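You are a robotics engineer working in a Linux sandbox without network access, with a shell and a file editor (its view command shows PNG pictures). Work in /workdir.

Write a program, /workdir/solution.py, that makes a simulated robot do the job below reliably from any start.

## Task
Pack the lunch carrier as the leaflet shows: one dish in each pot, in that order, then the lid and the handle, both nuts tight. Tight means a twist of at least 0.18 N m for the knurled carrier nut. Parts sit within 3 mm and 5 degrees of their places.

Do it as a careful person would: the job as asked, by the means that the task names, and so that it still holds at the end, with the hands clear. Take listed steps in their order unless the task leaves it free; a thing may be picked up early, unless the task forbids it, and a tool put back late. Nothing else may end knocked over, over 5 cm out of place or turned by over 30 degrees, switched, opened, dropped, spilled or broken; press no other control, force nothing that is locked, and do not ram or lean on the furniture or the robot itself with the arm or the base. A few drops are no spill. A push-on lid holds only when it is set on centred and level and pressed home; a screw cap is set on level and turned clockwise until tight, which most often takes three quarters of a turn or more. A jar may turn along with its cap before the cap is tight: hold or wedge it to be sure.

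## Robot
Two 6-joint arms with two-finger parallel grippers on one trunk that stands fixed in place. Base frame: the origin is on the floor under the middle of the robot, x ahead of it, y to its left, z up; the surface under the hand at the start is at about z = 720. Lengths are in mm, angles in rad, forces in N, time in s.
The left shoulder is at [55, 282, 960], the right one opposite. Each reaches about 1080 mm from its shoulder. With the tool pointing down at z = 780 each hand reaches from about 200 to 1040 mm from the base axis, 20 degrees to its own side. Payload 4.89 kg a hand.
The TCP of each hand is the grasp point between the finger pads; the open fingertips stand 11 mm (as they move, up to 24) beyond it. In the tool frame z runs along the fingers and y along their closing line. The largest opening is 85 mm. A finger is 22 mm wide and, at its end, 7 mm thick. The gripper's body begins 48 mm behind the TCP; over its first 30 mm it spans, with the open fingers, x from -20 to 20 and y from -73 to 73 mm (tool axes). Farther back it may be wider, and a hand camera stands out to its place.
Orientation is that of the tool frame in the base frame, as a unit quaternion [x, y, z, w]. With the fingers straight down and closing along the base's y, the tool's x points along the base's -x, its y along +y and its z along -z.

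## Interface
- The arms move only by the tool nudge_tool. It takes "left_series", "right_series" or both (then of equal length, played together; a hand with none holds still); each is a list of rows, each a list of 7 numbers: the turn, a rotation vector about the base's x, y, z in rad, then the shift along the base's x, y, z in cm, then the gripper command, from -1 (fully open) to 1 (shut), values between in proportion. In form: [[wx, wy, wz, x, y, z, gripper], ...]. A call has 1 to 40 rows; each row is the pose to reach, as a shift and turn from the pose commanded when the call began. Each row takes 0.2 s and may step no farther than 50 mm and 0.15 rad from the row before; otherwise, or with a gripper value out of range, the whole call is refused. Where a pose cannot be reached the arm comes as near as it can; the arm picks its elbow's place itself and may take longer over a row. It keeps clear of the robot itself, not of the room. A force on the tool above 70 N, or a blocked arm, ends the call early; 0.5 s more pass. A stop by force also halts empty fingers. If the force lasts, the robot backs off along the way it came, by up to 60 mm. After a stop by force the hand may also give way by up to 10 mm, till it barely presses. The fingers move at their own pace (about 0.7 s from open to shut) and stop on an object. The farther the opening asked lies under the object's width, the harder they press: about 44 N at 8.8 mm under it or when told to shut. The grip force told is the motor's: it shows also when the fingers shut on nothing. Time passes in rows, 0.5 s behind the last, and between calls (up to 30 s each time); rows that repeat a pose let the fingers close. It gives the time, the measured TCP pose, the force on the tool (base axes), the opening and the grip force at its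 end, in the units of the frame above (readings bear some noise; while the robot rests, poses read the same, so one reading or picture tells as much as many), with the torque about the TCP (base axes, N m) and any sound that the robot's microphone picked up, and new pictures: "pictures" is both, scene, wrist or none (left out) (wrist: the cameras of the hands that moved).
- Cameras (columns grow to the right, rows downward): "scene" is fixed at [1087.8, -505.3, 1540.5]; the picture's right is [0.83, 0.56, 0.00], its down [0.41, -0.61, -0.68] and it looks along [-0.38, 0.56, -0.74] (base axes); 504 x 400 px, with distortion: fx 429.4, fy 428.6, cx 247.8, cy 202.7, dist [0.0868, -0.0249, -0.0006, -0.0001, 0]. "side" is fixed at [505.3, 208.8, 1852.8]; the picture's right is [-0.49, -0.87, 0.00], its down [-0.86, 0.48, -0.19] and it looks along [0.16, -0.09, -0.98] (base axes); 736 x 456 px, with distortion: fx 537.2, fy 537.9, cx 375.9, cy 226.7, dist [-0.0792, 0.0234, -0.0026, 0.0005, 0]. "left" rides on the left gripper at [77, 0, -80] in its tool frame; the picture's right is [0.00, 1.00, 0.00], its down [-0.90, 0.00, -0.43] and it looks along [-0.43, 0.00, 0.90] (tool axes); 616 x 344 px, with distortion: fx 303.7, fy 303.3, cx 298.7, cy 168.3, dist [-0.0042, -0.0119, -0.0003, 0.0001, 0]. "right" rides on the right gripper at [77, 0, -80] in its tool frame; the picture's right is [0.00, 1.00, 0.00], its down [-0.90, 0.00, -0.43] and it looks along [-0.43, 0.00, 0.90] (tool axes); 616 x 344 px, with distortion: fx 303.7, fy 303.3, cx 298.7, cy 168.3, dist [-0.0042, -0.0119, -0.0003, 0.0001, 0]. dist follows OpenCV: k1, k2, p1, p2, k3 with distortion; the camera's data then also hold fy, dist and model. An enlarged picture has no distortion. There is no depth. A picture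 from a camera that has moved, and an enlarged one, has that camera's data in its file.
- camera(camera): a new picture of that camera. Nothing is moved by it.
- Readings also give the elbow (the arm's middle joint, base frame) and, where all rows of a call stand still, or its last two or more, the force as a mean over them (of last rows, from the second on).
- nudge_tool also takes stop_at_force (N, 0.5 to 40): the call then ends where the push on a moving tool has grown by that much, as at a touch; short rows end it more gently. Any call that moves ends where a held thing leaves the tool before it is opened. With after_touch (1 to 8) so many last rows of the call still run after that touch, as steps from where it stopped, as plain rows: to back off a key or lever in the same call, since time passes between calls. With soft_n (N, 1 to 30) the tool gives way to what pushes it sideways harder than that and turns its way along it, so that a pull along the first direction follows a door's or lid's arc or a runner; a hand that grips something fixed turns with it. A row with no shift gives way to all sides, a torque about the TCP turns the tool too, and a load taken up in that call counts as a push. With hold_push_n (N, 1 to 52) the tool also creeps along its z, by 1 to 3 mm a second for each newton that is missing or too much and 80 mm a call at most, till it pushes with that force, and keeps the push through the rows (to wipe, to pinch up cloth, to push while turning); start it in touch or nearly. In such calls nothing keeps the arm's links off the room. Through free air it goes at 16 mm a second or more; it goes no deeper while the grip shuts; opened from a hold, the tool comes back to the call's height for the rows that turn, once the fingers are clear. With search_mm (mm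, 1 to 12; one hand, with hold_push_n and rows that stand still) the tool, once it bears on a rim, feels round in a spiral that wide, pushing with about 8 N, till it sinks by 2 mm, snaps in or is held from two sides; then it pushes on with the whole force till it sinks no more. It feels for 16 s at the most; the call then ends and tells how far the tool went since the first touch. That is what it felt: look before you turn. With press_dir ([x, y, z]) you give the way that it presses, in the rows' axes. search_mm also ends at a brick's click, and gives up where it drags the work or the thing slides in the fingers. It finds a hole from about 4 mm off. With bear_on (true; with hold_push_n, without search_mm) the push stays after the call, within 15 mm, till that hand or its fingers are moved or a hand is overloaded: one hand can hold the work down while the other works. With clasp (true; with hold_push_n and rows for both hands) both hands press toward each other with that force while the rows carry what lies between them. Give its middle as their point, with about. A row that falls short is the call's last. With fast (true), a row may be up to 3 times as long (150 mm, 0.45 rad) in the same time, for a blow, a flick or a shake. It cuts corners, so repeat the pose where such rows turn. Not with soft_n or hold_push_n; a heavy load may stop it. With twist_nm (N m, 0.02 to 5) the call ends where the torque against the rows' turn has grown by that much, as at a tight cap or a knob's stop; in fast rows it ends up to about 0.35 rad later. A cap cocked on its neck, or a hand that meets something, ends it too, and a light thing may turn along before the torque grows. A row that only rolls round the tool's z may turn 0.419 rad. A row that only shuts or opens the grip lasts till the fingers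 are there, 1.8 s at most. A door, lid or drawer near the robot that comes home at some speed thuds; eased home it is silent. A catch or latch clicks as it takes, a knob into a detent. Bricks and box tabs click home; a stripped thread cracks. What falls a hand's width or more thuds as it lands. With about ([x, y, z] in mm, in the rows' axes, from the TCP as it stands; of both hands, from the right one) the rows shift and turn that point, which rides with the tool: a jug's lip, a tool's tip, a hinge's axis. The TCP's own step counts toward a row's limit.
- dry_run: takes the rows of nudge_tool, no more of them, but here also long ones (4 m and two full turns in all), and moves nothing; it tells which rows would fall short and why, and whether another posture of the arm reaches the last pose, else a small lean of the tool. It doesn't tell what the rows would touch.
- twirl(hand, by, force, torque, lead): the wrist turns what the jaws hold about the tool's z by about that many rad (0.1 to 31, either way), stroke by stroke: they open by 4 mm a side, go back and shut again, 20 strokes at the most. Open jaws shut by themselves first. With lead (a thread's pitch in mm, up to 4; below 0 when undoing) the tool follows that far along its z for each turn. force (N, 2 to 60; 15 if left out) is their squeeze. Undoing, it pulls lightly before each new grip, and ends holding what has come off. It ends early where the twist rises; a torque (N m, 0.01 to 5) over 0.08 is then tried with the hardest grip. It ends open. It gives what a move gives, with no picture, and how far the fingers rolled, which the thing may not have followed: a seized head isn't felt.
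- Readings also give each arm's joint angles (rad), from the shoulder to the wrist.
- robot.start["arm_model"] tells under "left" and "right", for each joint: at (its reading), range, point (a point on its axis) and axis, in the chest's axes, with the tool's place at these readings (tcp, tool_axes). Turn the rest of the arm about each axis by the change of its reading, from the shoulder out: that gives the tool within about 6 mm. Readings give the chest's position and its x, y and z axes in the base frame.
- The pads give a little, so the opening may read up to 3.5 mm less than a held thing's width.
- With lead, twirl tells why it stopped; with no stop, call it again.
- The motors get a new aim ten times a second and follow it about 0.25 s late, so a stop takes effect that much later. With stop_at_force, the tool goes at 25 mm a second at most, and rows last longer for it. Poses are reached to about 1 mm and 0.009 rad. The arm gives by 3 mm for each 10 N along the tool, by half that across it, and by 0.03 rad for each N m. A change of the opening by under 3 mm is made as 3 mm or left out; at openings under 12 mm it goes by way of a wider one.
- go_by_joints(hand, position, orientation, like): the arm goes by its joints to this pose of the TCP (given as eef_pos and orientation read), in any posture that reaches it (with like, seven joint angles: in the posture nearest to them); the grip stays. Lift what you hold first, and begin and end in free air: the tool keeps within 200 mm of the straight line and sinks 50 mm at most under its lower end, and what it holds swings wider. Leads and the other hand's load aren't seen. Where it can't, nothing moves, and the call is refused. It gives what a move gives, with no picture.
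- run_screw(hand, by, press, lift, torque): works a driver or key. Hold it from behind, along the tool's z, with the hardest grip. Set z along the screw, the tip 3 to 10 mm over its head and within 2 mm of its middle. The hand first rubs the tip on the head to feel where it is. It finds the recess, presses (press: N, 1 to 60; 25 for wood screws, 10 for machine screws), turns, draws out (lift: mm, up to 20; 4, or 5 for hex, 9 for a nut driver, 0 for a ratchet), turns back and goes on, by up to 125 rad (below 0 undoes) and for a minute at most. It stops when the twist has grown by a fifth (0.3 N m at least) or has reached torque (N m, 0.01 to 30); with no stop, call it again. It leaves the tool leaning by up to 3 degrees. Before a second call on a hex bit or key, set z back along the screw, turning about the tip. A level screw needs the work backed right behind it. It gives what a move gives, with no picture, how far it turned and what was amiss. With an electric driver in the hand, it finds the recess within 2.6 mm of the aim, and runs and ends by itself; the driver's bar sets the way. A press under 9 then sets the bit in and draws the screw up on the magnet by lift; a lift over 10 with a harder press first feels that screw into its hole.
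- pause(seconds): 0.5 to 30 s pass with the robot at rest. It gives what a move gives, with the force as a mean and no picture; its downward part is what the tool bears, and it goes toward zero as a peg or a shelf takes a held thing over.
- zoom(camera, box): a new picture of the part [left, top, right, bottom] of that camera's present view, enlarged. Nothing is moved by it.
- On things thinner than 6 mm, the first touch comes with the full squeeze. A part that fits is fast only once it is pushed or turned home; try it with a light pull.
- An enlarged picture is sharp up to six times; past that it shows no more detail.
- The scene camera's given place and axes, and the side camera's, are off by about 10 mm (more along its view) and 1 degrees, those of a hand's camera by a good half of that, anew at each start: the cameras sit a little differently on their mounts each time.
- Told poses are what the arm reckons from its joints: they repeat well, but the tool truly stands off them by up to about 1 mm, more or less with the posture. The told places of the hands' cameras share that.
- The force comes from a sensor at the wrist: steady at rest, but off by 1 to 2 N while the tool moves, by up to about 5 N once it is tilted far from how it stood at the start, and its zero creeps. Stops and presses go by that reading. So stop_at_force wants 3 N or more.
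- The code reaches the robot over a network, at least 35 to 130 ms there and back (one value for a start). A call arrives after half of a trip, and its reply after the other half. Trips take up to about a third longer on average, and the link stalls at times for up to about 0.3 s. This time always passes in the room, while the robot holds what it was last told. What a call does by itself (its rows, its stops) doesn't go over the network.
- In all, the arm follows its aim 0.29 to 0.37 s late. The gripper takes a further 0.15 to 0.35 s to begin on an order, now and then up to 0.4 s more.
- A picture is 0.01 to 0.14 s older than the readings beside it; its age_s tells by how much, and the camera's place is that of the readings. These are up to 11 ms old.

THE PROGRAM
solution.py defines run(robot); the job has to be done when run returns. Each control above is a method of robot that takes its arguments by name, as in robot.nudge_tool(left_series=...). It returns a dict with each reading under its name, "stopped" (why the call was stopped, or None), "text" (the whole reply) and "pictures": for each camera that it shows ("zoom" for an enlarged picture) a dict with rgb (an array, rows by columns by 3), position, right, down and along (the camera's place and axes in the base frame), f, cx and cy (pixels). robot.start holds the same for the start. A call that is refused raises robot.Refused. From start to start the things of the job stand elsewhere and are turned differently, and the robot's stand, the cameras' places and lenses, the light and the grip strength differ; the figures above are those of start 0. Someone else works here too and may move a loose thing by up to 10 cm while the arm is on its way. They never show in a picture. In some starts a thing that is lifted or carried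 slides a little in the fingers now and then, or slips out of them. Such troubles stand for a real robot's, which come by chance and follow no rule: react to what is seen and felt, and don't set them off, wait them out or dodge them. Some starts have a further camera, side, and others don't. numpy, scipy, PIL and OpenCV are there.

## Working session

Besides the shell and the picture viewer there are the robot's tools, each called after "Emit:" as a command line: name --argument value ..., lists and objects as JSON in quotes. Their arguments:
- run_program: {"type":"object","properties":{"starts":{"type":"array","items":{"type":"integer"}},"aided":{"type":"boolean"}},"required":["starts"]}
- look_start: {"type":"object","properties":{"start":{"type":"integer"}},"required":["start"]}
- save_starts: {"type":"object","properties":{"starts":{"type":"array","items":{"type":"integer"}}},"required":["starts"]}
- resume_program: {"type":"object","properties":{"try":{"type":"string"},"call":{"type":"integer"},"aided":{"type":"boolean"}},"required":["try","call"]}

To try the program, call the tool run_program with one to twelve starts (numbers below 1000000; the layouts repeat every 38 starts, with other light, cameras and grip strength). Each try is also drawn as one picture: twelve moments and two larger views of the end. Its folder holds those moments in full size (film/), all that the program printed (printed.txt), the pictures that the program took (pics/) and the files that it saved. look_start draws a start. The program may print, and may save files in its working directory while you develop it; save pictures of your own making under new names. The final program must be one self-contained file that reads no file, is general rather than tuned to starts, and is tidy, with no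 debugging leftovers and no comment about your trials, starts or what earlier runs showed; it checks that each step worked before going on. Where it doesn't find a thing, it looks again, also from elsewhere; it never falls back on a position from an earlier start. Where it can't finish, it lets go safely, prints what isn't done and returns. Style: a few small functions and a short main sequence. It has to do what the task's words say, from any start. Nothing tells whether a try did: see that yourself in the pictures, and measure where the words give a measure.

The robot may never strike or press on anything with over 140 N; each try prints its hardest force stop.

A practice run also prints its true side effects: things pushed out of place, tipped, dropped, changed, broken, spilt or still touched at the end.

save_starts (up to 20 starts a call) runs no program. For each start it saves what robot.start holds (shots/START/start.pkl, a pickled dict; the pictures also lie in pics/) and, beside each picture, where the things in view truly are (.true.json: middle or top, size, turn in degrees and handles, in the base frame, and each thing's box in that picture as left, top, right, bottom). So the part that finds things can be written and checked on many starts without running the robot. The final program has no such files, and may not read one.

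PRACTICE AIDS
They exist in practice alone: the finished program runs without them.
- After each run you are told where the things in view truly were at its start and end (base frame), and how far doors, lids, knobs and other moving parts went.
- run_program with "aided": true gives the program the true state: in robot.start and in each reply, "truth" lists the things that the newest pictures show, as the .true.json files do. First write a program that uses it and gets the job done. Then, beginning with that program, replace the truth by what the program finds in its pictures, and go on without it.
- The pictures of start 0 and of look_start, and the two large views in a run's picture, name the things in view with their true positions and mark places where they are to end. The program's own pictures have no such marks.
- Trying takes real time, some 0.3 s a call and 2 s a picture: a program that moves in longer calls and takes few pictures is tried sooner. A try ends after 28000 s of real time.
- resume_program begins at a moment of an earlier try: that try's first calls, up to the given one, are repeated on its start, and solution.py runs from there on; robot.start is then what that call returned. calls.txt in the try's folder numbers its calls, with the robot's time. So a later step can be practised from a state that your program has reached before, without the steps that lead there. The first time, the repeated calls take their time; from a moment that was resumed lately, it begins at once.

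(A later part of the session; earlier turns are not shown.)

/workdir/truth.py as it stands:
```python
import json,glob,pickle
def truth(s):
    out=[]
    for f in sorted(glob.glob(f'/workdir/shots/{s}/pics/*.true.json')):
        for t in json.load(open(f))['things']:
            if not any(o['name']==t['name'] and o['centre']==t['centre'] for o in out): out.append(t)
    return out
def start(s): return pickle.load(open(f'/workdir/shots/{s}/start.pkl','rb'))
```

```bash
cd /workdir; cat src/d_job.py
```

```text
# ---------------------------------------------------------------- knowing where things are

SURVEY = {'left': (320, 110), 'right': (-440, -270, -90)}       # the y of each survey picture
STEREO = ((-50, -90), (-50, 90)), ((15, -45), (-125, 45))       # pairs of stations about a part


class Table:
    """The two hands and all the parts, with what is known of their places."""

    def __init__(self, robot):
        self.hands = [Hand(robot, side) for side in ('left', 'right')]
        self.frame, self.lid, self.handle = Part(FRAME), Part(LID), Part(HANDLE)
        self.pots, self.nuts = [Part(POT) for _ in DISHES], [Part(NUT), Part(NUT)]
        self.dishes = [Part(kind) for kind in DISHES]
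        self.parts = [self.frame, *self.pots, self.lid, self.handle, *self.dishes[::-1], *self.nuts]
        self.flat_places = []

    def others(self, part):
        return [other for other in self.parts if other is not part and other.known]

    def call_on(self, hand):
        """Gets the other hand out of this one's way."""
        for other in self.hands:
            if other is not hand:
                other.park()

    def survey(self, round):
        views = []
        for hand in self.hands:
            self.call_on(hand)
            for y in SURVEY[hand.side]:
                hand.travel(hand.eased(tool((600 + 70 * round, y - 35 * round * hand.out, 1100), 0, 0.1 + 0.1 * round)))
                views.append(hand.look())
            if hand.wood is None:
                hand.wood = wood_colour([view for view in views if view.hand is hand])
        return views

    def calibrate(self, views):
        """Each hand's camera is checked on a pot or the lid, one that stands near the robot."""
        marks = [(kind, foot) for kind, count in ((POT, 5), (LID, 1))
                 for foot in islice(sightings(kind, views, BOARD), count) if foot[1] < 370]
        for hand in self.hands[::-1]:
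            self.call_on(hand)
            marks.sort(key=lambda mark: norm(mark[1][:2] - (550, 250 * hand.out)))
            if not any(hand.calibrate(*mark) for mark in marks[:3]):
                raise Trouble(f'the {hand.side} camera could not be calibrated')

    def stack(self, part):
        """The parts that are on this one's rods."""
        return [other for other in self.parts if other.on is part and other.kind.entry is not None]

    def mark(self, part):
        """What the part is told by: a loaded frame by its topmost pot, lid or handle."""
        return max((other for other in self.stack(part) if other.kind.eared),
                   key=lambda other: other.local[2, 3], default=part)

    def fit_carrier(self, views, T, free):
        """Fits the frame together with its stack, which has some play and so counts for less."""
        stack = self.stack(self.frame)
        carrier = replace(FRAME, pieces=FRAME.pieces + [replace(piece, T=part.local @ piece.T, weight=0.3)
                                                        for part in stack for piece in part.kind.pieces])
        for view in views:
            view.behind([other for other in self.others(self.frame) if other not in stack])
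        T = fit(carrier, views, T, free=free)
        return T, match(carrier, views, T)

    def measure(self, part, views):
        """The part's pose in these views, and how well it matches."""
        mark, guess = self.mark(part), part.T
        T, score = recognise(mark.kind, [view.behind(self.others(mark)) for view in views], mark.T)
        if mark is part:
            return T, score
        T = pose((*T[:2, 3], guess[2, 3]), heading(nearest_spin(FRAME, T, guess)) * Z)
        return max((self.fit_carrier(views, start, (0, 0, 1, 1, 1, 1))
                    for start in (guess, T, T @ turned(0.05), T @ turned(-0.05))), key=lambda result: result[1])

    def examine(self, part, hand=None, pairs=STEREO):
        """Measures the part from two sides, near where it is thought to be. Gives the views if it is there."""
        x, y, _ = part.middle
        hand = hand or min(self.hands, key=lambda hand: norm(hand.shoulder - part.middle))
        self.call_on(hand)
        tall = part.points[:, 2].max() > 800        # then the hand leans, or its fingers would hide the top
        middle = np.array([min(x, 900) + 25 * tall, min(y, max(240, y - 130)), SAFE_HEIGHT + 75.0 * tall])
        excess = max(hand.stretch(tool(middle + (-50, -90 * hand.out, 0), 0, -0.25 * tall)) - LONGEST, 0)
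        middle[:2] += min(excess, 60) * unit(hand.shoulder[:2] - middle[:2])
        for pair in pairs:
            views = []
            stations = [tool(middle + (*step, 0), 0, -0.25 * tall) for step in pair]
            for station in sorted(stations, key=lambda T: distance(T, hand.T)):
                hand.travel(hand.eased(station))
                views.append(hand.look(np.vstack([part.points, self.mark(part).points]), 22))
            T, score = self.measure(part, views)
            twins = [other for other in self.others(part) if other.kind is part.kind and distance(other.T, T) < 15]
            if score > GOOD_MATCH and not twins:
                part.T = nearest_spin(part.kind, T, part.T)
                return views
        return None

    def spot(self, part, views):
        """Examines the likeliest places in the survey till the part is found."""
        mark = self.mark(part)
        rise = 0 if mark is part else mark.local[2, 3]
        taken = [other.middle[:2] for other in self.others(part) if other.on is not part]
        feet = sightings(mark.kind, views, BOARD + rise)
        for foot in islice((foot for foot in feet if all(norm(foot[:2] - t) > 30 for t in taken)), 5):
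            part.on, part.local = None, pose(foot - rise * Z)
            if self.examine(part, pairs=STEREO[:1]):
                return True
        part.local = None
        return False

    def find(self, parts, views=None):
        for round in range(3):
            views = views or self.survey(round)
            parts, views = [part for part in parts if not self.spot(part, views)], None
            if not parts:
                return
        raise GiveUp(f'the {parts[0].kind.name} is not to be found')

    def see(self, part, hand=None):
        """Measures the part anew. If it has gone it is looked for, and the step in hand starts over."""
        views = self.examine(part, hand)
        if not views:
            if part.seat is not None:
                part.on, part.local = None, self.frame.T @ part.seat
            if part.seat is None or not self.examine(part, pairs=STEREO[:1]):
                self.find([part])
            raise Trouble(f'the {part.kind.name} was not where it had been')
        return views

    def take_stock(self):
        views = self.survey(0)
        self.calibrate(views)
        self.find(self.parts, views)
        self.pots.sort(key=lambda pot: distance(pot.T, self.frame.T))
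        self.nuts.sort(key=lambda nut: nut.T[1, 3])
        self.flat_places = [part.T[:3, 3] for part in (*self.pots, self.lid, self.handle) if tilt(part.T) < 0.01]


# ---------------------------------------------------------------- moving the parts

APPROACH, LIFT = 70, 40
PEEK = {LID: (-25, 0, 0), HANDLE: (0, 25, 0)}       # tool shifts that bring a rod into sight past the part
NUDGES = (0, 0), (1.1, 0), (-1.1, 0), (0, 1.1), (0, -1.1), (2.2, 0), (-2.2, 0)      # along the tool's x and y


def awkwardness(hand, part, solids, T, grasp, opening, rise):
    """The cost of holding the part at T by this grasp and lifting it; infinite where that cannot be done."""
    at = T @ grasp
    strain = hand.strain(at)
    if strain == math.inf or max(hand.stretch(backed(at, APPROACH)), hand.stretch(raised(at, rise))) > LONGEST:
        return math.inf
    points, wrist = gripper(opening)[1], hand.wrist(at)
    heights = apply(at, points)[:, 2]
    floor = np.where(points[:, 2] > -30, apply(T, part.kind.points)[:, 2].min() + 1.5, BOARD + 12)
    if (heights < floor).any() or wrist[:, 2].min() < BOARD + 80:
        return math.inf
    swept = np.vstack([apply(backed(at, length), points) for length in (0, APPROACH / 2, APPROACH)])
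    room = min(clearance(solids, swept[swept[:, 2] < SAFE_HEIGHT - 30]), clearance(solids, wrist) - 60)
    return strain + 8 / room if room > 1 else math.inf


def plan(table, part, goals, rise, daring):
    """The best hand and grasp to bring the part to one of the goals: (hand, grasp, start, goal)."""
    kind, options = part.kind, []
    starts, ends = ([T @ turned(a) for T in poses for a in around(kind.spins)] for poses in ([part.T], goals))
    at_start, at_end = (solids_of([other for other in table.others(part) if other.on is not part
                                   and min(distance(other.T, T) for T in poses) < 380]) for poses in ([part.T], goals))

    def best(poses, solids, opening, lift):
        costs = [awkwardness(hand, part, solids, T, grasp, opening, lift) + daring * np.random.random() for T in poses]
        return min(costs), int(np.argmin(costs))

    for hand in table.hands:
        for swivel, spin, lean, axis in kind.grip.ways:
            grasp = kind.grip.pose(swivel, spin, lean, axis)
            take, start = best(starts, at_start, kind.grip.wide, LIFT)
            leave, end = best(ends, at_end, kind.grip.loose, rise) if take < math.inf else (math.inf, 0)
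            options.append((take + leave + 2 * abs(lean) + 3 * abs(math.sin(swivel)), hand, grasp, starts[start], ends[end]))
    cost, *choice = min(options, key=lambda option: option[0])
    return choice if cost < math.inf else None


def take(table, hand, part, grasp, start):
    kind, part.T = part.kind, start
    views = table.see(part, hand)
    if distance(part.T, start) > 8 or norm(rotvec(inv(start) @ part.T)) > 0.25:
        raise Trouble(f'the {kind.name} has shifted')
    hand.grip(kind.grip.wide)
    hand.travel(backed(part.T @ grasp, APPROACH))
    views.append(hand.look(part.points).behind(table.others(part)))
    T, score = recognise(kind, views, part.T, 0.7)
    T = nearest_spin(kind, T, part.T)
    if score < FAIR_MATCH or distance(T, part.T) > 8 or norm(rotvec(inv(T) @ part.T)) > 0.25:
        raise Trouble(f'the {kind.name} has shifted')
    part.T = part.home = T
    hand.go(backed(T @ grasp, 32))
    if hand.go(T @ grasp, step=3, touch=4) and distance(hand.T, T @ grasp) > 3:
        raise Trouble(f'the fingers met something beside the {kind.name}')
    (hand.pinch if kind in DISHES else hand.grip)(kind.grip.squeeze)
    if not hand.holds(kind):
        raise Trouble(f'the fingers missed the {kind.name}')
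    part.rest_on(hand)
    hand.load = part


def pick(table, hand, part, grasp, start):
    take(table, hand, part, grasp, start)
    hand.go(raised(hand.T, LIFT), step=10)


def held_pose(part, view):
    """How the part sits in the fingers."""
    kind, eye = part.kind, view.eye[:3, 3]
    free = 1, 1, kind in (POT, LID), 1, 1, 1
    T = max((fit(kind, [view], start, free=free) for start in (part.T, align(kind, [view], part.T, 24))),
            key=lambda T: match(kind, [view], T))
    if match(kind, [view], T) < FAIR_MATCH:
        raise Trouble(f'the {kind.name} has slipped')
    if kind in DISHES:      # a squeezed dish looks smaller, so only its bearing is trusted
        return pose(eye + unit(apply(T, kind.middle) - eye) * norm(part.middle - eye) - part.middle) @ part.T
    return T


def check_load(table, hand, part):
    """Measures how the part sits in the fingers and where the frame's rods stand, in one picture."""
    view = hand.look()
    part.T = held_pose(part, view)
    T, score = table.fit_carrier([view], table.frame.T, (0, 0, 1, 1, 1, 0))
    if score < FAIR_MATCH:
        raise Trouble('the frame has shifted')
    table.frame.T = T
    view.behind(table.others(table.frame))
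    table.frame.T = fit(replace(FRAME, pieces=THREADS), [view], T, (4, 3, 2, 2), (0, 0, 0, 1, 1, 0))


def hover_height(kind, seat):
    """How far above its seat a part is checked. Dishes pass between the rods."""
    return max(140 - seat[2, 3], 45) if kind in DISHES else ROD_TOP + 14 - seat[2, 3]


def insert(table, hand, part, seat):
    """Lowers the held part along the rods to its seat, a pose in the frame."""
    frame, kind, hover = table.frame, part.kind, hover_height(part.kind, seat)

    def aim(lift, nudge=(0, 0)):
        return raised(frame.T @ seat @ inv(part.local), lift) @ pose((*nudge, 0))

    def lift():
        return (inv(frame.T) @ part.T)[2, 3] - seat[2, 3]

    if kind in DISHES:
        free, stages = 36, [(6, 4), (0, 1.5)]
    else:
        meeting = ROD_TOP - seat[2, 3] - kind.entry
        free, stages = meeting + 4, [(meeting - 5, 0.7), (5, 5), (-1.5, 1.5)]
    for nudge in NUDGES:
        hand.travel(aim(hover) @ pose(PEEK.get(kind, (0, 0, 0))))
        check_load(table, hand, part)
        hand.go(aim(hover - 4, nudge))
        hand.go(aim(free, nudge), step=20)
        for height, step in stages:
            if hand.go(aim(height, nudge), step, touch=4):
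                break
        if lift() < 2.5:
            return
        hand.go(raised(hand.T, hover - lift()), step=10)
    raise Trouble(f'the {kind.name} does not go home')


def set_down(hand, part, place):
    """Lowers the held part till it stands at this pose, or touches something."""
    goal = place @ inv(part.local)
    hand.travel(raised(goal, LIFT))
    if not hand.go(raised(goal, 8), step=4, touch=4):
        hand.go(raised(goal, -2), step=1.5, touch=3)


def release(hand, onto=None):
    part, hand.load = hand.load, None
    hand.grip(part.kind.grip.loose)
    part.rest_on(onto)
    hand.go(raised(hand.T, 35), step=12)
    hand.go(hand.aloft(hand.T))
    hand.grip(85)


def let_go(table):
    """Puts back what a hand still holds, and raises the hands."""
    for hand in table.hands:
        part = hand.load
        if part and hand.holds(part.kind):
            set_down(hand, part, part.home)
            release(hand)
        elif part:
            part.on, part.local, hand.load = None, pose((*part.T[:2, 3], BOARD), rotvec(part.home)), None
        if hand.T[2, 3] < SAFE_HEIGHT - 5:
            if hand.force > GENTLE / 4:
                hand.grip(min(hand.width + 8, 85))
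            hand.go(backed(hand.T, 25), step=10)
            hand.go(hand.aloft(hand.T))
        hand.grip(85)


def seated(table, part, slack):
    """A dish has room in its pot, and is allowed this much slack."""
    M = inv(table.frame.T @ part.seat) @ part.T
    if part.kind in DISHES:
        return norm(M[:2, 3]) < slack and abs(M[2, 3]) < 5 and tilt(M) < 0.25
    return norm(M[:2, 3]) < 3 and abs(M[2, 3]) < 3 and tilt(M) < 0.14


def resting(kind, place, lean, bearing):
    T = turned(bearing) @ turned(lean, Y)
    return pose(place - apply(T, kind.points)[:, 2].min() * Z) @ T


def restage(table, part, daring):
    """Stands the part in a better place: upright or, if it is a nut that lies far over, on its rim."""
    kind, solids = part.kind, solids_of(table.others(part))
    places = [place for place in table.flat_places if clearance(solids, place + kind.points) > 20]
    places.sort(key=lambda place: max(hand.stretch(tool(place)) for hand in table.hands))
    choice = plan(table, part, [pose(place) for place in places[:3]], LIFT, daring)
    if not choice and kind is NUT:
        choice = plan(table, part, [resting(kind, place, 0.85, a) for place in places[:2] for a in around(6)], LIFT, daring)
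    if not choice:
        raise Trouble(f'no way to grasp the {kind.name}')
    hand, grasp, start, end = choice
    pick(table, hand, part, grasp, start)
    set_down(hand, part, end)
    release(hand)
    return hand


def carry(table, part, daring):
    """Brings the part to its seat, or restages it if no grasp serves both ends."""
    choice = plan(table, part, [table.frame.T @ part.seat], hover_height(part.kind, part.seat), daring)
    if not choice:
        return restage(table, part, daring)
    hand, grasp, start, end = choice
    seat = inv(table.frame.T) @ end
    table.see(table.frame, hand)
    pick(table, hand, part, grasp, start)
    insert(table, hand, part, seat)
    release(hand, table.frame)
    part.local = seat
    return hand


def pack(table, part, seat):
    """Works at the part till it is seen in its seat."""
    part.seat, hand, troubles = seat, None, 0
    for attempt in range(12):
        try:
            if attempt:
                let_go(table)
                table.see(table.frame, hand)
                table.see(part, hand)
            if seated(table, part, 2.5 if attempt < 3 else 25):
                part.rest_on(table.frame)
                part.local = nearest_spin(part.kind, seat, part.local)
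                return
            hand = carry(table, part, 0.7 * troubles)
        except Trouble as trouble:
            print(f'Trying again: {trouble}.')
            hand, troubles = None, troubles + 1
    raise GiveUp(f'the {part.kind.name} could not be put in its place')


def stacking_list(table):
    """The leaflet's order: each part with its seat in the frame."""
    for level, (pot, food) in enumerate(zip(table.pots, table.dishes)):
        yield pot, pose((POT_SEAT + level * POT_STEP) * Z)
        yield food, pose((POT_SEAT + level * POT_STEP + POT_FLOOR) * Z)
    yield table.lid, pose(LID_SEAT * Z)
    yield table.handle, pose(HANDLE_SEAT * Z)
```

```bash
cd /workdir; cat dev/wrap.py dev/build.py dev/x2.py dev/lib.py; ls runs dev shots | head -150
```

```text
# ================= development wrapper =================
import pickle as _pickle, time as _time, sys as _sys
np.set_printoptions(precision=2, suppress=True, linewidth=200)
_S = dict(clock=0, calls=0, pics=0, truth=[], log=[], table=None)
_F = open('log.txt', 'w'); _print = print
def _log(*a): _print('[%4d %5.0f p%d]' % (_S['calls'], _S['clock'], _S['pics']), *a, file=_F); _F.flush()
def print(*a): _log('>>>', *a); _print('[%d]' % _S['calls'], *a)
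class _Spy:
    def __init__(s, r): s._r = r; s.start = r.start; s.Refused = r.Refused
    def __getattr__(s, n):
        def call(**kw):
            r = getattr(s._r, n)(**kw); _S['calls'] += 1; _S['clock'] = r.get('clock', _S['clock']); _S['last'] = r
            if r.get('pictures'): _S['pics'] += 1; _S['truth'] = r.get('truth', [])
            extra = [l for l in r['text'].split('\n') if l and not l.startswith(('left_', 'right_', 'chest', 'clock', 'left j', 'right j', 'stopped'))] if n == 'nudge_tool' else []
            if r.get('stopped') or extra:
                side = 'left' if 'left_series' in kw else 'right'
                _log('   stop', side, (r.get('stopped') or '')[:60], r[side + '_eef_pos'], r[side + '_wrist_force'], r[side + '_grip_width'], str(extra)[:150])
            return r
        return call
def _err(kind, T):
    c = apply(T, kind.middle); ts = [t for t in _S['truth'] if t['name'].endswith(kind.name)]
    s = '%s yaw %.1f tilt %.1f' % (T[:3, 3].round(1), math.degrees(math.atan2(T[1, 0], T[0, 0])), math.degrees(tilt(T)))
    if not ts: return s
    t = min(ts, key=lambda t: norm(c - t['centre']))
    return s + ' ERR %s yaw %.1f tilt %.1f' % ((c - t['centre']).round(1), (math.degrees(math.atan2(T[1, 0], T[0, 0])) - t['yaw'] + 90) % 180 - 90 if kind.eared else 0, math.degrees(tilt(T)) - t['tilt'])
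_View = View.__init__
def _vi(s, picture, hand):
    _View(s, picture, hand); s.n = _S['calls']
    _S.setdefault('pix', {})[s.n] = dict(picture, rgb=cv2.imencode('.png', picture['rgb'])[1], side=hand.side, T=hand.T, width=hand.width)
View.__init__ = _vi
def _keep(tag, kind, views, T0, T, score):
    _S['log'].append(dict(tag=tag, kind=kind.name, views=[(v.n, v.hand.mount, v.hidden_by) for v in views], T0=T0, T=T, score=score, truth=_S['truth']))
_recognise = recognise
def recognise(kind, views, guess, *a):
    t0 = _time.process_time(); T, score = _recognise(kind, views, guess, *a); _keep('rec', kind, views, guess, T, score)
    _log(' see', kind.name, views[0].hand.side, 'match %.2f' % score, _err(kind, T), '%.1fs' % (_time.process_time() - t0)); return T, score
_cal = Hand.calibrate
def _calibrate(s, kind, foot):
    ok = _cal(s, kind, foot); _log('calibrate', s.side, kind.name, foot, ok, s.mount[:3, 3], np.degrees(rotvec(s.mount))); return ok
Hand.calibrate = _calibrate
_plan = plan
def plan(table, part, goals, *a):
    t0 = _time.process_time(); c = _plan(table, part, goals, *a)
    _log('PLAN', part.kind.name, len(goals), c and (c[0].side, attitude(c[2] @ c[1]), attitude(c[3] @ c[1])), '%.1fs' % (_time.process_time() - t0)); return c
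_match = match
def match(kind, views, T):
    q = _match(kind, views, T); who = _sys._getframe(1).f_code.co_name
    if who in ('held_pose', 'fit_carrier', 'calibrate', 'measure'):
        _keep(who, kind, views, T, T, q); _S.setdefault('q', []).append('%s %.2f' % (kind.name, q))
        if who in ('calibrate', 'measure'): _log('  ', who, kind.name, '%.2f' % q, _err(kind, T))
    return q
_check_load = check_load
def check_load(table, hand, part):
    a, b = part.T, table.frame.T; _S['q'] = []
    try: _check_load(table, hand, part)
    finally: _log('   load', _S['q'][-2:], 'w', hand.width, hand.force, 'd', (inv(a) @ part.T)[:3, 3], np.degrees(rotvec(inv(a) @ part.T)), 'frame d', (table.frame.T - b)[:2, 3], '|', _err(part.kind, part.T).split('ERR')[-1], '|', _err(FRAME, table.frame.T).split('ERR')[-1])
_release = release
def release(hand, onto=None):
    part = hand.load; _log('   release', part.kind.name, (inv(onto.T) @ part.T)[:3, 3] if onto else part.T[:3, 3], 'gf', _S['last'].get(hand.side + '_grip_force')); _release(hand, onto)
def _state(table):
    idx = {id(p): i for i, p in enumerate(table.parts)}
    return dict(parts=[(p.local, idx.get(id(p.on))) for p in table.parts], pots=[idx[id(p)] for p in table.pots], nuts=[idx[id(p)] for p in table.nuts],
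                hands=[(h.mount, h.wood, h.opening) for h in table.hands], flat=table.flat_places)
_pack = pack
def pack(table, part, seat):
    if part.on is table.frame and _RESUME: part.seat = seat; return
    _S.setdefault('states', {})[_S['calls']] = _state(table); _log('PACK', part.kind.name); _pack(table, part, seat); _S['states'][_S['calls']] = _state(table)
_tighten = Turner.tighten; _twist = Turner.twist
def _tw(s, a):
    m = _twist(s, a); _S['tw'].append(m); return m
def _ti(s):
    _S['tw'] = []
    try: _tighten(s)
    finally: _log('tighten', s.hand.side, 'strokes', getattr(s, 'n', 0), ' '.join('%.2f' % (m - _S['tw'][0]) for m in _S['tw'][1:]), s.tight)
    if s.tight: print('tight', s.hand.side, getattr(s, 'n', 0), '%.2f' % (max(_S['tw']) - _S['tw'][0]))
    s.n = getattr(s, 'n', 0) + (len(_S['tw']) - 1) / 25
_down = Turner.run_down
def _rd(s): _down(s); s.n = getattr(s, 'n', 0) + 1
Turner.twist, Turner.tighten, Turner.run_down = _tw, _ti, _rd
_measure = Table.measure
def _me(s, part, views):
    T, q = _measure(s, part, views)
    if s.mark(part) is not part: _log('   carrier %.2f' % q, _err(FRAME, T))
    return T, q
Table.measure = _me
_turn_nuts = turn_nuts
def turn_nuts(table):
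    _S.setdefault('states', {})[_S['calls']] = _state(table); _log('TURN'); _turn_nuts(table)
_fasten = fasten
def fasten(table):
    _S.setdefault('states', {})[_S['calls']] = _state(table); _log('FASTEN'); _fasten(table); _log('nuts', [n.local[:3, 3] for n in table.nuts])
_stock = Table.take_stock
def _take_stock(table):
    _S['table'] = table
    if not _RESUME: return _stock(table)
    st = _pickle.loads(_RESUME)
    for p, (local, on) in zip(table.parts, st['parts']): p.local, p.on = (None if local is None else np.array(local)), None if on is None else table.parts[on]
    table.pots, table.nuts = [table.parts[i] for i in st['pots']], [table.parts[i] for i in st['nuts']]
    for h, (m, w, o) in zip(table.hands, st['hands']): h.mount, h.wood, h.opening = np.array(m), np.array(w), o
    table.flat_places = [np.array(T) if np.ndim(T) == 1 else np.array(T)[:3, 3] for T in st['flat']]
Table.take_stock = _take_stock
_run = run
def run(robot):
    if _RESUME:
        for k, v in _pickle.loads(_START).items(): robot.start.setdefault(k, v)
        if 'left' not in (robot.start.get('pictures') or {}) or 'right' not in robot.start['pictures']:
            robot.start['pictures'] = {s: robot.camera(camera=s)['pictures'][s] for s in ('left', 'right')}
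    try: _run(_Spy(robot))
    finally:
        print('END %.0f s' % _S['clock']); _pickle.dump({k: _S.get(k) for k in ('log', 'pix', 'states')}, open('log.pkl', 'wb'))
"""build.py [dev [RUN CALL]] : concatenates src into solution.py"""
import sys,glob,pickle,numpy as np
s=''.join(open(f).read() for f in sorted(glob.glob('/workdir/src/*.py')))
if len(sys.argv)>1:
    s+=open('/workdir/dev/wrap.py').read(); res=st=None
    def plain(x):
        if isinstance(x,np.ndarray): return x.tolist()
        if isinstance(x,dict): return {k:plain(v) for k,v in x.items()}
        if isinstance(x,(list,tuple)): return [plain(v) for v in x]
        return x
    if len(sys.argv)>3:
        res=pickle.dumps(plain(pickle.load(open(f'/workdir/runs/{sys.argv[2]}/log.pkl','rb'))['states'][int(sys.argv[3])]))
        s0=pickle.load(open('/workdir/shots/0/start.pkl','rb')); st=pickle.dumps({k:s0[k] for k in('arm_model','chest position')})
    s+=f'_RESUME={res!r}\n_START={st!r}\n'
    if len(sys.argv)>4: s+=open(sys.argv[4]).read()
open('/workdir/solution.py','w').write(s); compile(s,'solution.py','exec'); print(len(s.split('\n')),'lines')

def _run(robot):
    table = Table(robot); table.take_stock()
    part = table.dishes[0]; kind = part.kind
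    hand, grasp, start, end = plan(table, part, [pose((920.3, 160, 730))], 40, 0)
    print(hand.side, attitude(start @ grasp))
    part.T = start; views = table.see(part, hand); hand.grip(kind.grip.wide)
    hand.travel(backed(part.T @ grasp, APPROACH)); hand.go(backed(part.T @ grasp, 32)); hand.go(part.T @ grasp, step=3, touch=4)
    def pic(n): cv2.imwrite('g%d.png' % n, cv2.resize(hand.robot.zoom(camera=hand.side, box=[150, 120, 450, 344])['pictures']['zoom']['rgb'][..., ::-1], None, fx=1, fy=1))
    for k, seq in enumerate(([72, 59, 56, 53, 50], [72, 59, 56, 53, 50], [72, 50.5], [72, 59, 56, 53, 50], [72, 50.5], [72, 59, 56, 53, 50])):
        out = []
        for w in seq:
            hand.grip(w); a = _S['last'][hand.side + '_grip_force']; hand.play([(hand.T, w)] * 8)
            out.append('%.1f>%.1f: %.1f %.1f' % (w, hand.width, a, _S['last'][hand.side + '_grip_force']))
            if w == 72 or w == seq[-1]: pic(2 * k + (w != 72))
        print(kind.name, ' | '.join(out))
    hand.go(raised(hand.T, 10), step=2); print(_S['last'][hand.side + '_grip_force'], hand.width); pic(12)
    hand.go(raised(hand.T, 20), step=15); print(_S['last'][hand.side + '_grip_force'], hand.width); pic(13)
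    hand.go(raised(hand.T, -30), step=5)
    hand.grip(kind.grip.wide); hand.go(backed(hand.T, 60)); hand.go(hand.aloft(hand.T)); hand.grip(85); table.see(part, hand)
import sys,glob,pickle,time,os
os.environ.setdefault('OMP_NUM_THREADS','1'); os.environ.setdefault('OPENBLAS_NUM_THREADS','1')
sys.path.insert(0,'/workdir')
for f in sorted(glob.glob('/workdir/src/*.py')): exec(compile(open(f).read(),f,'exec'))
from truth import truth
np.set_printoptions(precision=2,suppress=True,linewidth=200)
class FakeHand:
    def __init__(s): s.mount=np.eye(4); s.wood=np.zeros(3)
def kind_of(name):
    for k in [FRAME,POT,LID,HANDLE,NUT]+DISHES:
        if name.endswith(k.name): return k
def tpose(t): return pose([*t['centre'][:2],t['centre'][2]-t['size'][2]/2],Z*math.radians(t['yaw']))
def load6(run):
    hands={'left':FakeHand(),'right':FakeHand()}; out=[]
    for e in pickle.load(open(run+'/log.pkl','rb')):
        pic=dict(e['pic']); pic['rgb']=cv2.imdecode(pic['rgb'],1)
        if e['tag']=='pair':
            k=norm(np.array(e['t']['centre'])-pic['position'])/pic['f']/float(os.environ.get('MMPX',0.42))
            if k<1:
                pic['rgb']=cv2.resize(pic['rgb'],None,fx=k,fy=k,interpolation=cv2.INTER_AREA); pic['f']*=k; pic['cx']=(pic['cx']+.5)*k-.5; pic['cy']=(pic['cy']+.5)*k-.5
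        h=hands[e['side']]; h.T=np.eye(4); h.T[:3,:3]=e['R']; h.T[:3,3]=e['p']; h.width=e['w']
        v=View(pic,h); v.rgb=pic['rgb']; v.tag,v.t,v.side=e['tag'],e['t'],e['side']; out.append(v)
    return out
def draw(kind,T,v,scale=1,im=None):
    if im is None: im=cv2.resize(v.rgb,None,fx=scale,fy=scale,interpolation=cv2.INTER_CUBIC)
    for p in trace(kind,T,v)[1]: cv2.circle(im,tuple(np.round(((p+.5)*scale-.5)*16).astype(int)),12,(255,0,255),-1,cv2.LINE_AA,4)
    return im
def tile(ims,out,cols=3):
    h=max(i.shape[0] for i in ims); w=max(i.shape[1] for i in ims)
    W=np.zeros((h*((len(ims)+cols-1)//cols),w*cols,3),np.uint8)
    for k,i in enumerate(ims): W[h*(k//cols):h*(k//cols)+i.shape[0],w*(k%cols):w*(k%cols)+i.shape[1]]=i
    if os.path.exists(out): os.remove(out)
    cv2.imwrite(out,W[...,::-1])
def loadlog(run):
    L=pickle.load(open('/workdir/runs/'+run+'/log.pkl','rb')); cache={}
    def view(n,mount,hidden):
        pic=dict(L['pix'][n]); pic['rgb']=cv2.imdecode(pic['rgb'],1)
        h=FakeHand(); h.T,h.width,h.mount,h.side=pic['T'],pic['width'],mount,pic['side']
        v=View(pic,h); v.rgb=pic['rgb']; v.hidden_by=hidden; v.n=n; return v
    for e in L['log']:
        e['get']=lambda e=e:[view(*x) for x in e['views']]; e['run']=run; e['K']=kind_of(e['kind']); e['n']=e['views'][-1][0]
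        ts=[t for t in e['truth'] if t['name'].endswith(e['kind'])]
        e['t']=min(ts,key=lambda t:norm(apply(e['T'],e['K'].middle)-t['centre'])) if ts else None
    return L['log']
def crop(kind,T,v,size=400,marks=True,pad=1.35):
    p=v.project(apply(T,kind.points)); c=(p.max(0)+p.min(0))/2; r=(p.max(0)-p.min(0)).max()/2*pad; k=size/2/r
    im=cv2.warpAffine(v.rgb,np.array([[k,0,size/2-k*c[0]],[0,k,size/2-k*c[1]]]),(size,size),flags=cv2.INTER_CUBIC)
    if marks:
        for q in trace(kind,T,v)[1]: cv2.circle(im,tuple(np.round(((q-c)*k+size/2)*16).astype(int)),20,(255,0,255),-1,cv2.LINE_AA,4)
    return im
dev:
base.py
build.py
c1.py
ex1.py
ex2.py
ex3.py
ex4.py
ex5.py
ex6.py
ex7.py
ex8.py
g1.py
g2.py
g3.py
lib.py
m1.py
shape.py
shape2.py
sheet.py
sub.py
t1.py
t10.py
t11.py
t12.py
t13.py
t14.py
t15.py
t2.py
t3.py
t4.py
t5.py
t6.py
t7.py
t8.py
t9.py
vis0.py
wrap.py
x1.py
x2.py

runs:
003_start0
004_start0
005_start0
006_start0
006_start10
006_start17
006_start18
006_start21
006_start31
006_start32
006_start35
007_start0
008_start0
009_start0
010_start0
012_start0
012_start17
012_start2
012_start35
013_start0
014_start0
015_start17
015_start19
015_start2
015_start35
016_start35
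017_start19
018_start19
019_start15
019_start17
019_start19
019_start35

shots:
0
1
10
11
12
13
14
15
16
17
18
19
2
20
21
22
23
24
25
26
27
28
29
3
30
31
32
33
34
35
36
37
38
4
5
57
6
7
76
8
9
95
```

```bash
cd /workdir; grep -n -B3 -A12 "PACK corn" runs/019_start35/log.txt | cut -c1-260 | head -80; grep -c . runs/019_start35/calls.txt; grep "left the tool\|held thing" runs/019_*/log.txt | cut -c1-260 | head -40
```

```text
26-[ 133   201 p51]  see pot left match 0.96 [839.1  45.1 735.3] yaw 90.5 tilt 0.0 ERR [ 0.1  0.1 -0.7] yaw 0.5 tilt 0.0 0.1s
27-[ 133   201 p51]    carrier 0.83 [839.9  45.2 729.1] yaw -89.1 tilt 0.0 ERR [-0.1  0.2 -1.2] yaw -0.1 tilt 0.0
28-[ 137   205 p53]  see pot left match 0.95 [839.   45.3 735.9] yaw 90.6 tilt 0.0 ERR [-0.   0.3 -0.1] yaw 0.6 tilt 0.0 0.1s
29:[ 137   205 p53] PACK corn cake
30-[ 137   205 p53] PLAN corn cake 1 ('right', array([-0. , -0.1,  0. ]), array([ 0.07, -0.07,  0.8 ])) 0.9s
31-[ 142   215 p55]  see pot right match 0.98 [839.6  45.  736. ] yaw 90.4 tilt 0.0 ERR [ 0.6  0.  -0. ] yaw 0.4 tilt 0.0 0.1s
32-[ 142   215 p55]    carrier 0.91 [840.3  45.1 729.7] yaw -89.4 tilt 0.0 ERR [ 0.3  0.1 -0.5] yaw -0.4 tilt 0.0
33-[ 146   219 p57]  see corn cake right match 0.97 [ 885.6 -235.2  733.5] yaw 1.5 tilt 0.0 ERR [1.6 0.8 1. ] yaw 0.0 tilt 0.0 0.0s
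34-[ 150   224 p58]  see corn cake right match 0.98 [ 885.5 -235.2  733.4] yaw 2.9 tilt 0.0 ERR [1.5 0.8 0.9] yaw 0.0 tilt 0.0 0.0s
35-[ 153   231 p58]    stop right stopped in row 6 (right hand): the held thing left the tool; [884.1, -234.4, 758.7] [0.3, -0.1, 0.7] 48.8 []
36-[ 154   233 p58]    stop right stopped in row 3 (right hand): the held thing left the tool; [883.9, -234.4, 758.8] [0.3, 0.2, -0.1] 45.2 []
37-[ 159   240 p59]    load ['corn cake 0.62', 'frame 0.89'] w 44.8 1.8 d [0.19 0.12 0.2 ] [ 0. -0. -0.] frame d [0.85 0.04] |  [1.  0.1 0.6] yaw 0.0 tilt -0.6 |  [ 1.1  0.2 -0.5] yaw -0.1 tilt 0.0
38-[ 163   248 p59]    release corn cake [-0.31 -0.03 12.63] gf 1.9
39-[ 171   258 p61]  see pot right match 0.97 [839.5  45.2 736.1] yaw 90.4 tilt 0.0 ERR [0.5 0.2 0.1] yaw 0.4 tilt 0.0 0.1s
40-[ 171   258 p61]    carrier 0.90 [840.2  45.2 730. ] yaw -89.4 tilt 0.0 ERR [ 0.2  0.2 -0.2] yaw -0.4 tilt 0.0
41-[ 175   262 p63]  see corn cake right match 0.62 [841.   46.2 740.3] yaw 30.6 tilt 17.3 ERR [ 3.  -1.5 -0.7] yaw 0.0 tilt 17.3 0.6s
296
runs/019_start15/log.txt:[ 350   538 p112]    stop left stopped in row 6 (left hand): the held thing left the tool;  [849.3, 31.3, 836.4] [-0.3, -0.1, 0.2] 48.3 []
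runs/019_start17/log.txt:[ 301   466 p98]    stop right stopped in row 6 (right hand): the held thing left the tool; [784.4, -268.7, 761.2] [0.3, -0.9, 0.2] 47.6 []
runs/019_start17/log.txt:[ 302   468 p98]    stop right stopped in row 5 (right hand): the held thing left the tool; [784.2, -268.8, 801.4] [0.6, -0.1, -0.4] 56.4 []
runs/019_start17/log.txt:[ 797  1244 p207]    stop right stopped in row 6 (right hand): the held thing left the tool; [677.8, -357.8, 758.8] [0.6, -0.1, -0.3] 46.8 []
runs/019_start19/log.txt:[ 177   283 p63]    stop left stopped in row 6 (left hand): the held thing left the tool;  [919.1, 159.9, 753.3] [0.6, 0.0, -0.1] 47.7 []
runs/019_start19/log.txt:[ 231   371 p77]    stop left stopped in row 6 (left hand): the held thing left the tool;  [919.7, 160.4, 752.3] [0.8, -0.2, 0.5] 46.5 []
runs/019_start19/log.txt:[ 393   634 p119]    stop left stopped in row 6 (left hand): the held thing left the tool;  [920.1, 160.5, 752.3] [1.7, 0.5, 2.6] 46.8 []
runs/019_start35/log.txt:[ 153   231 p58]    stop right stopped in row 6 (right hand): the held thing left the tool; [884.1, -234.4, 758.7] [0.3, -0.1, 0.7] 48.8 []
runs/019_start35/log.txt:[ 154   233 p58]    stop right stopped in row 3 (right hand): the held thing left the tool; [883.9, -234.4, 758.8] [0.3, 0.2, -0.1] 45.2 []
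```

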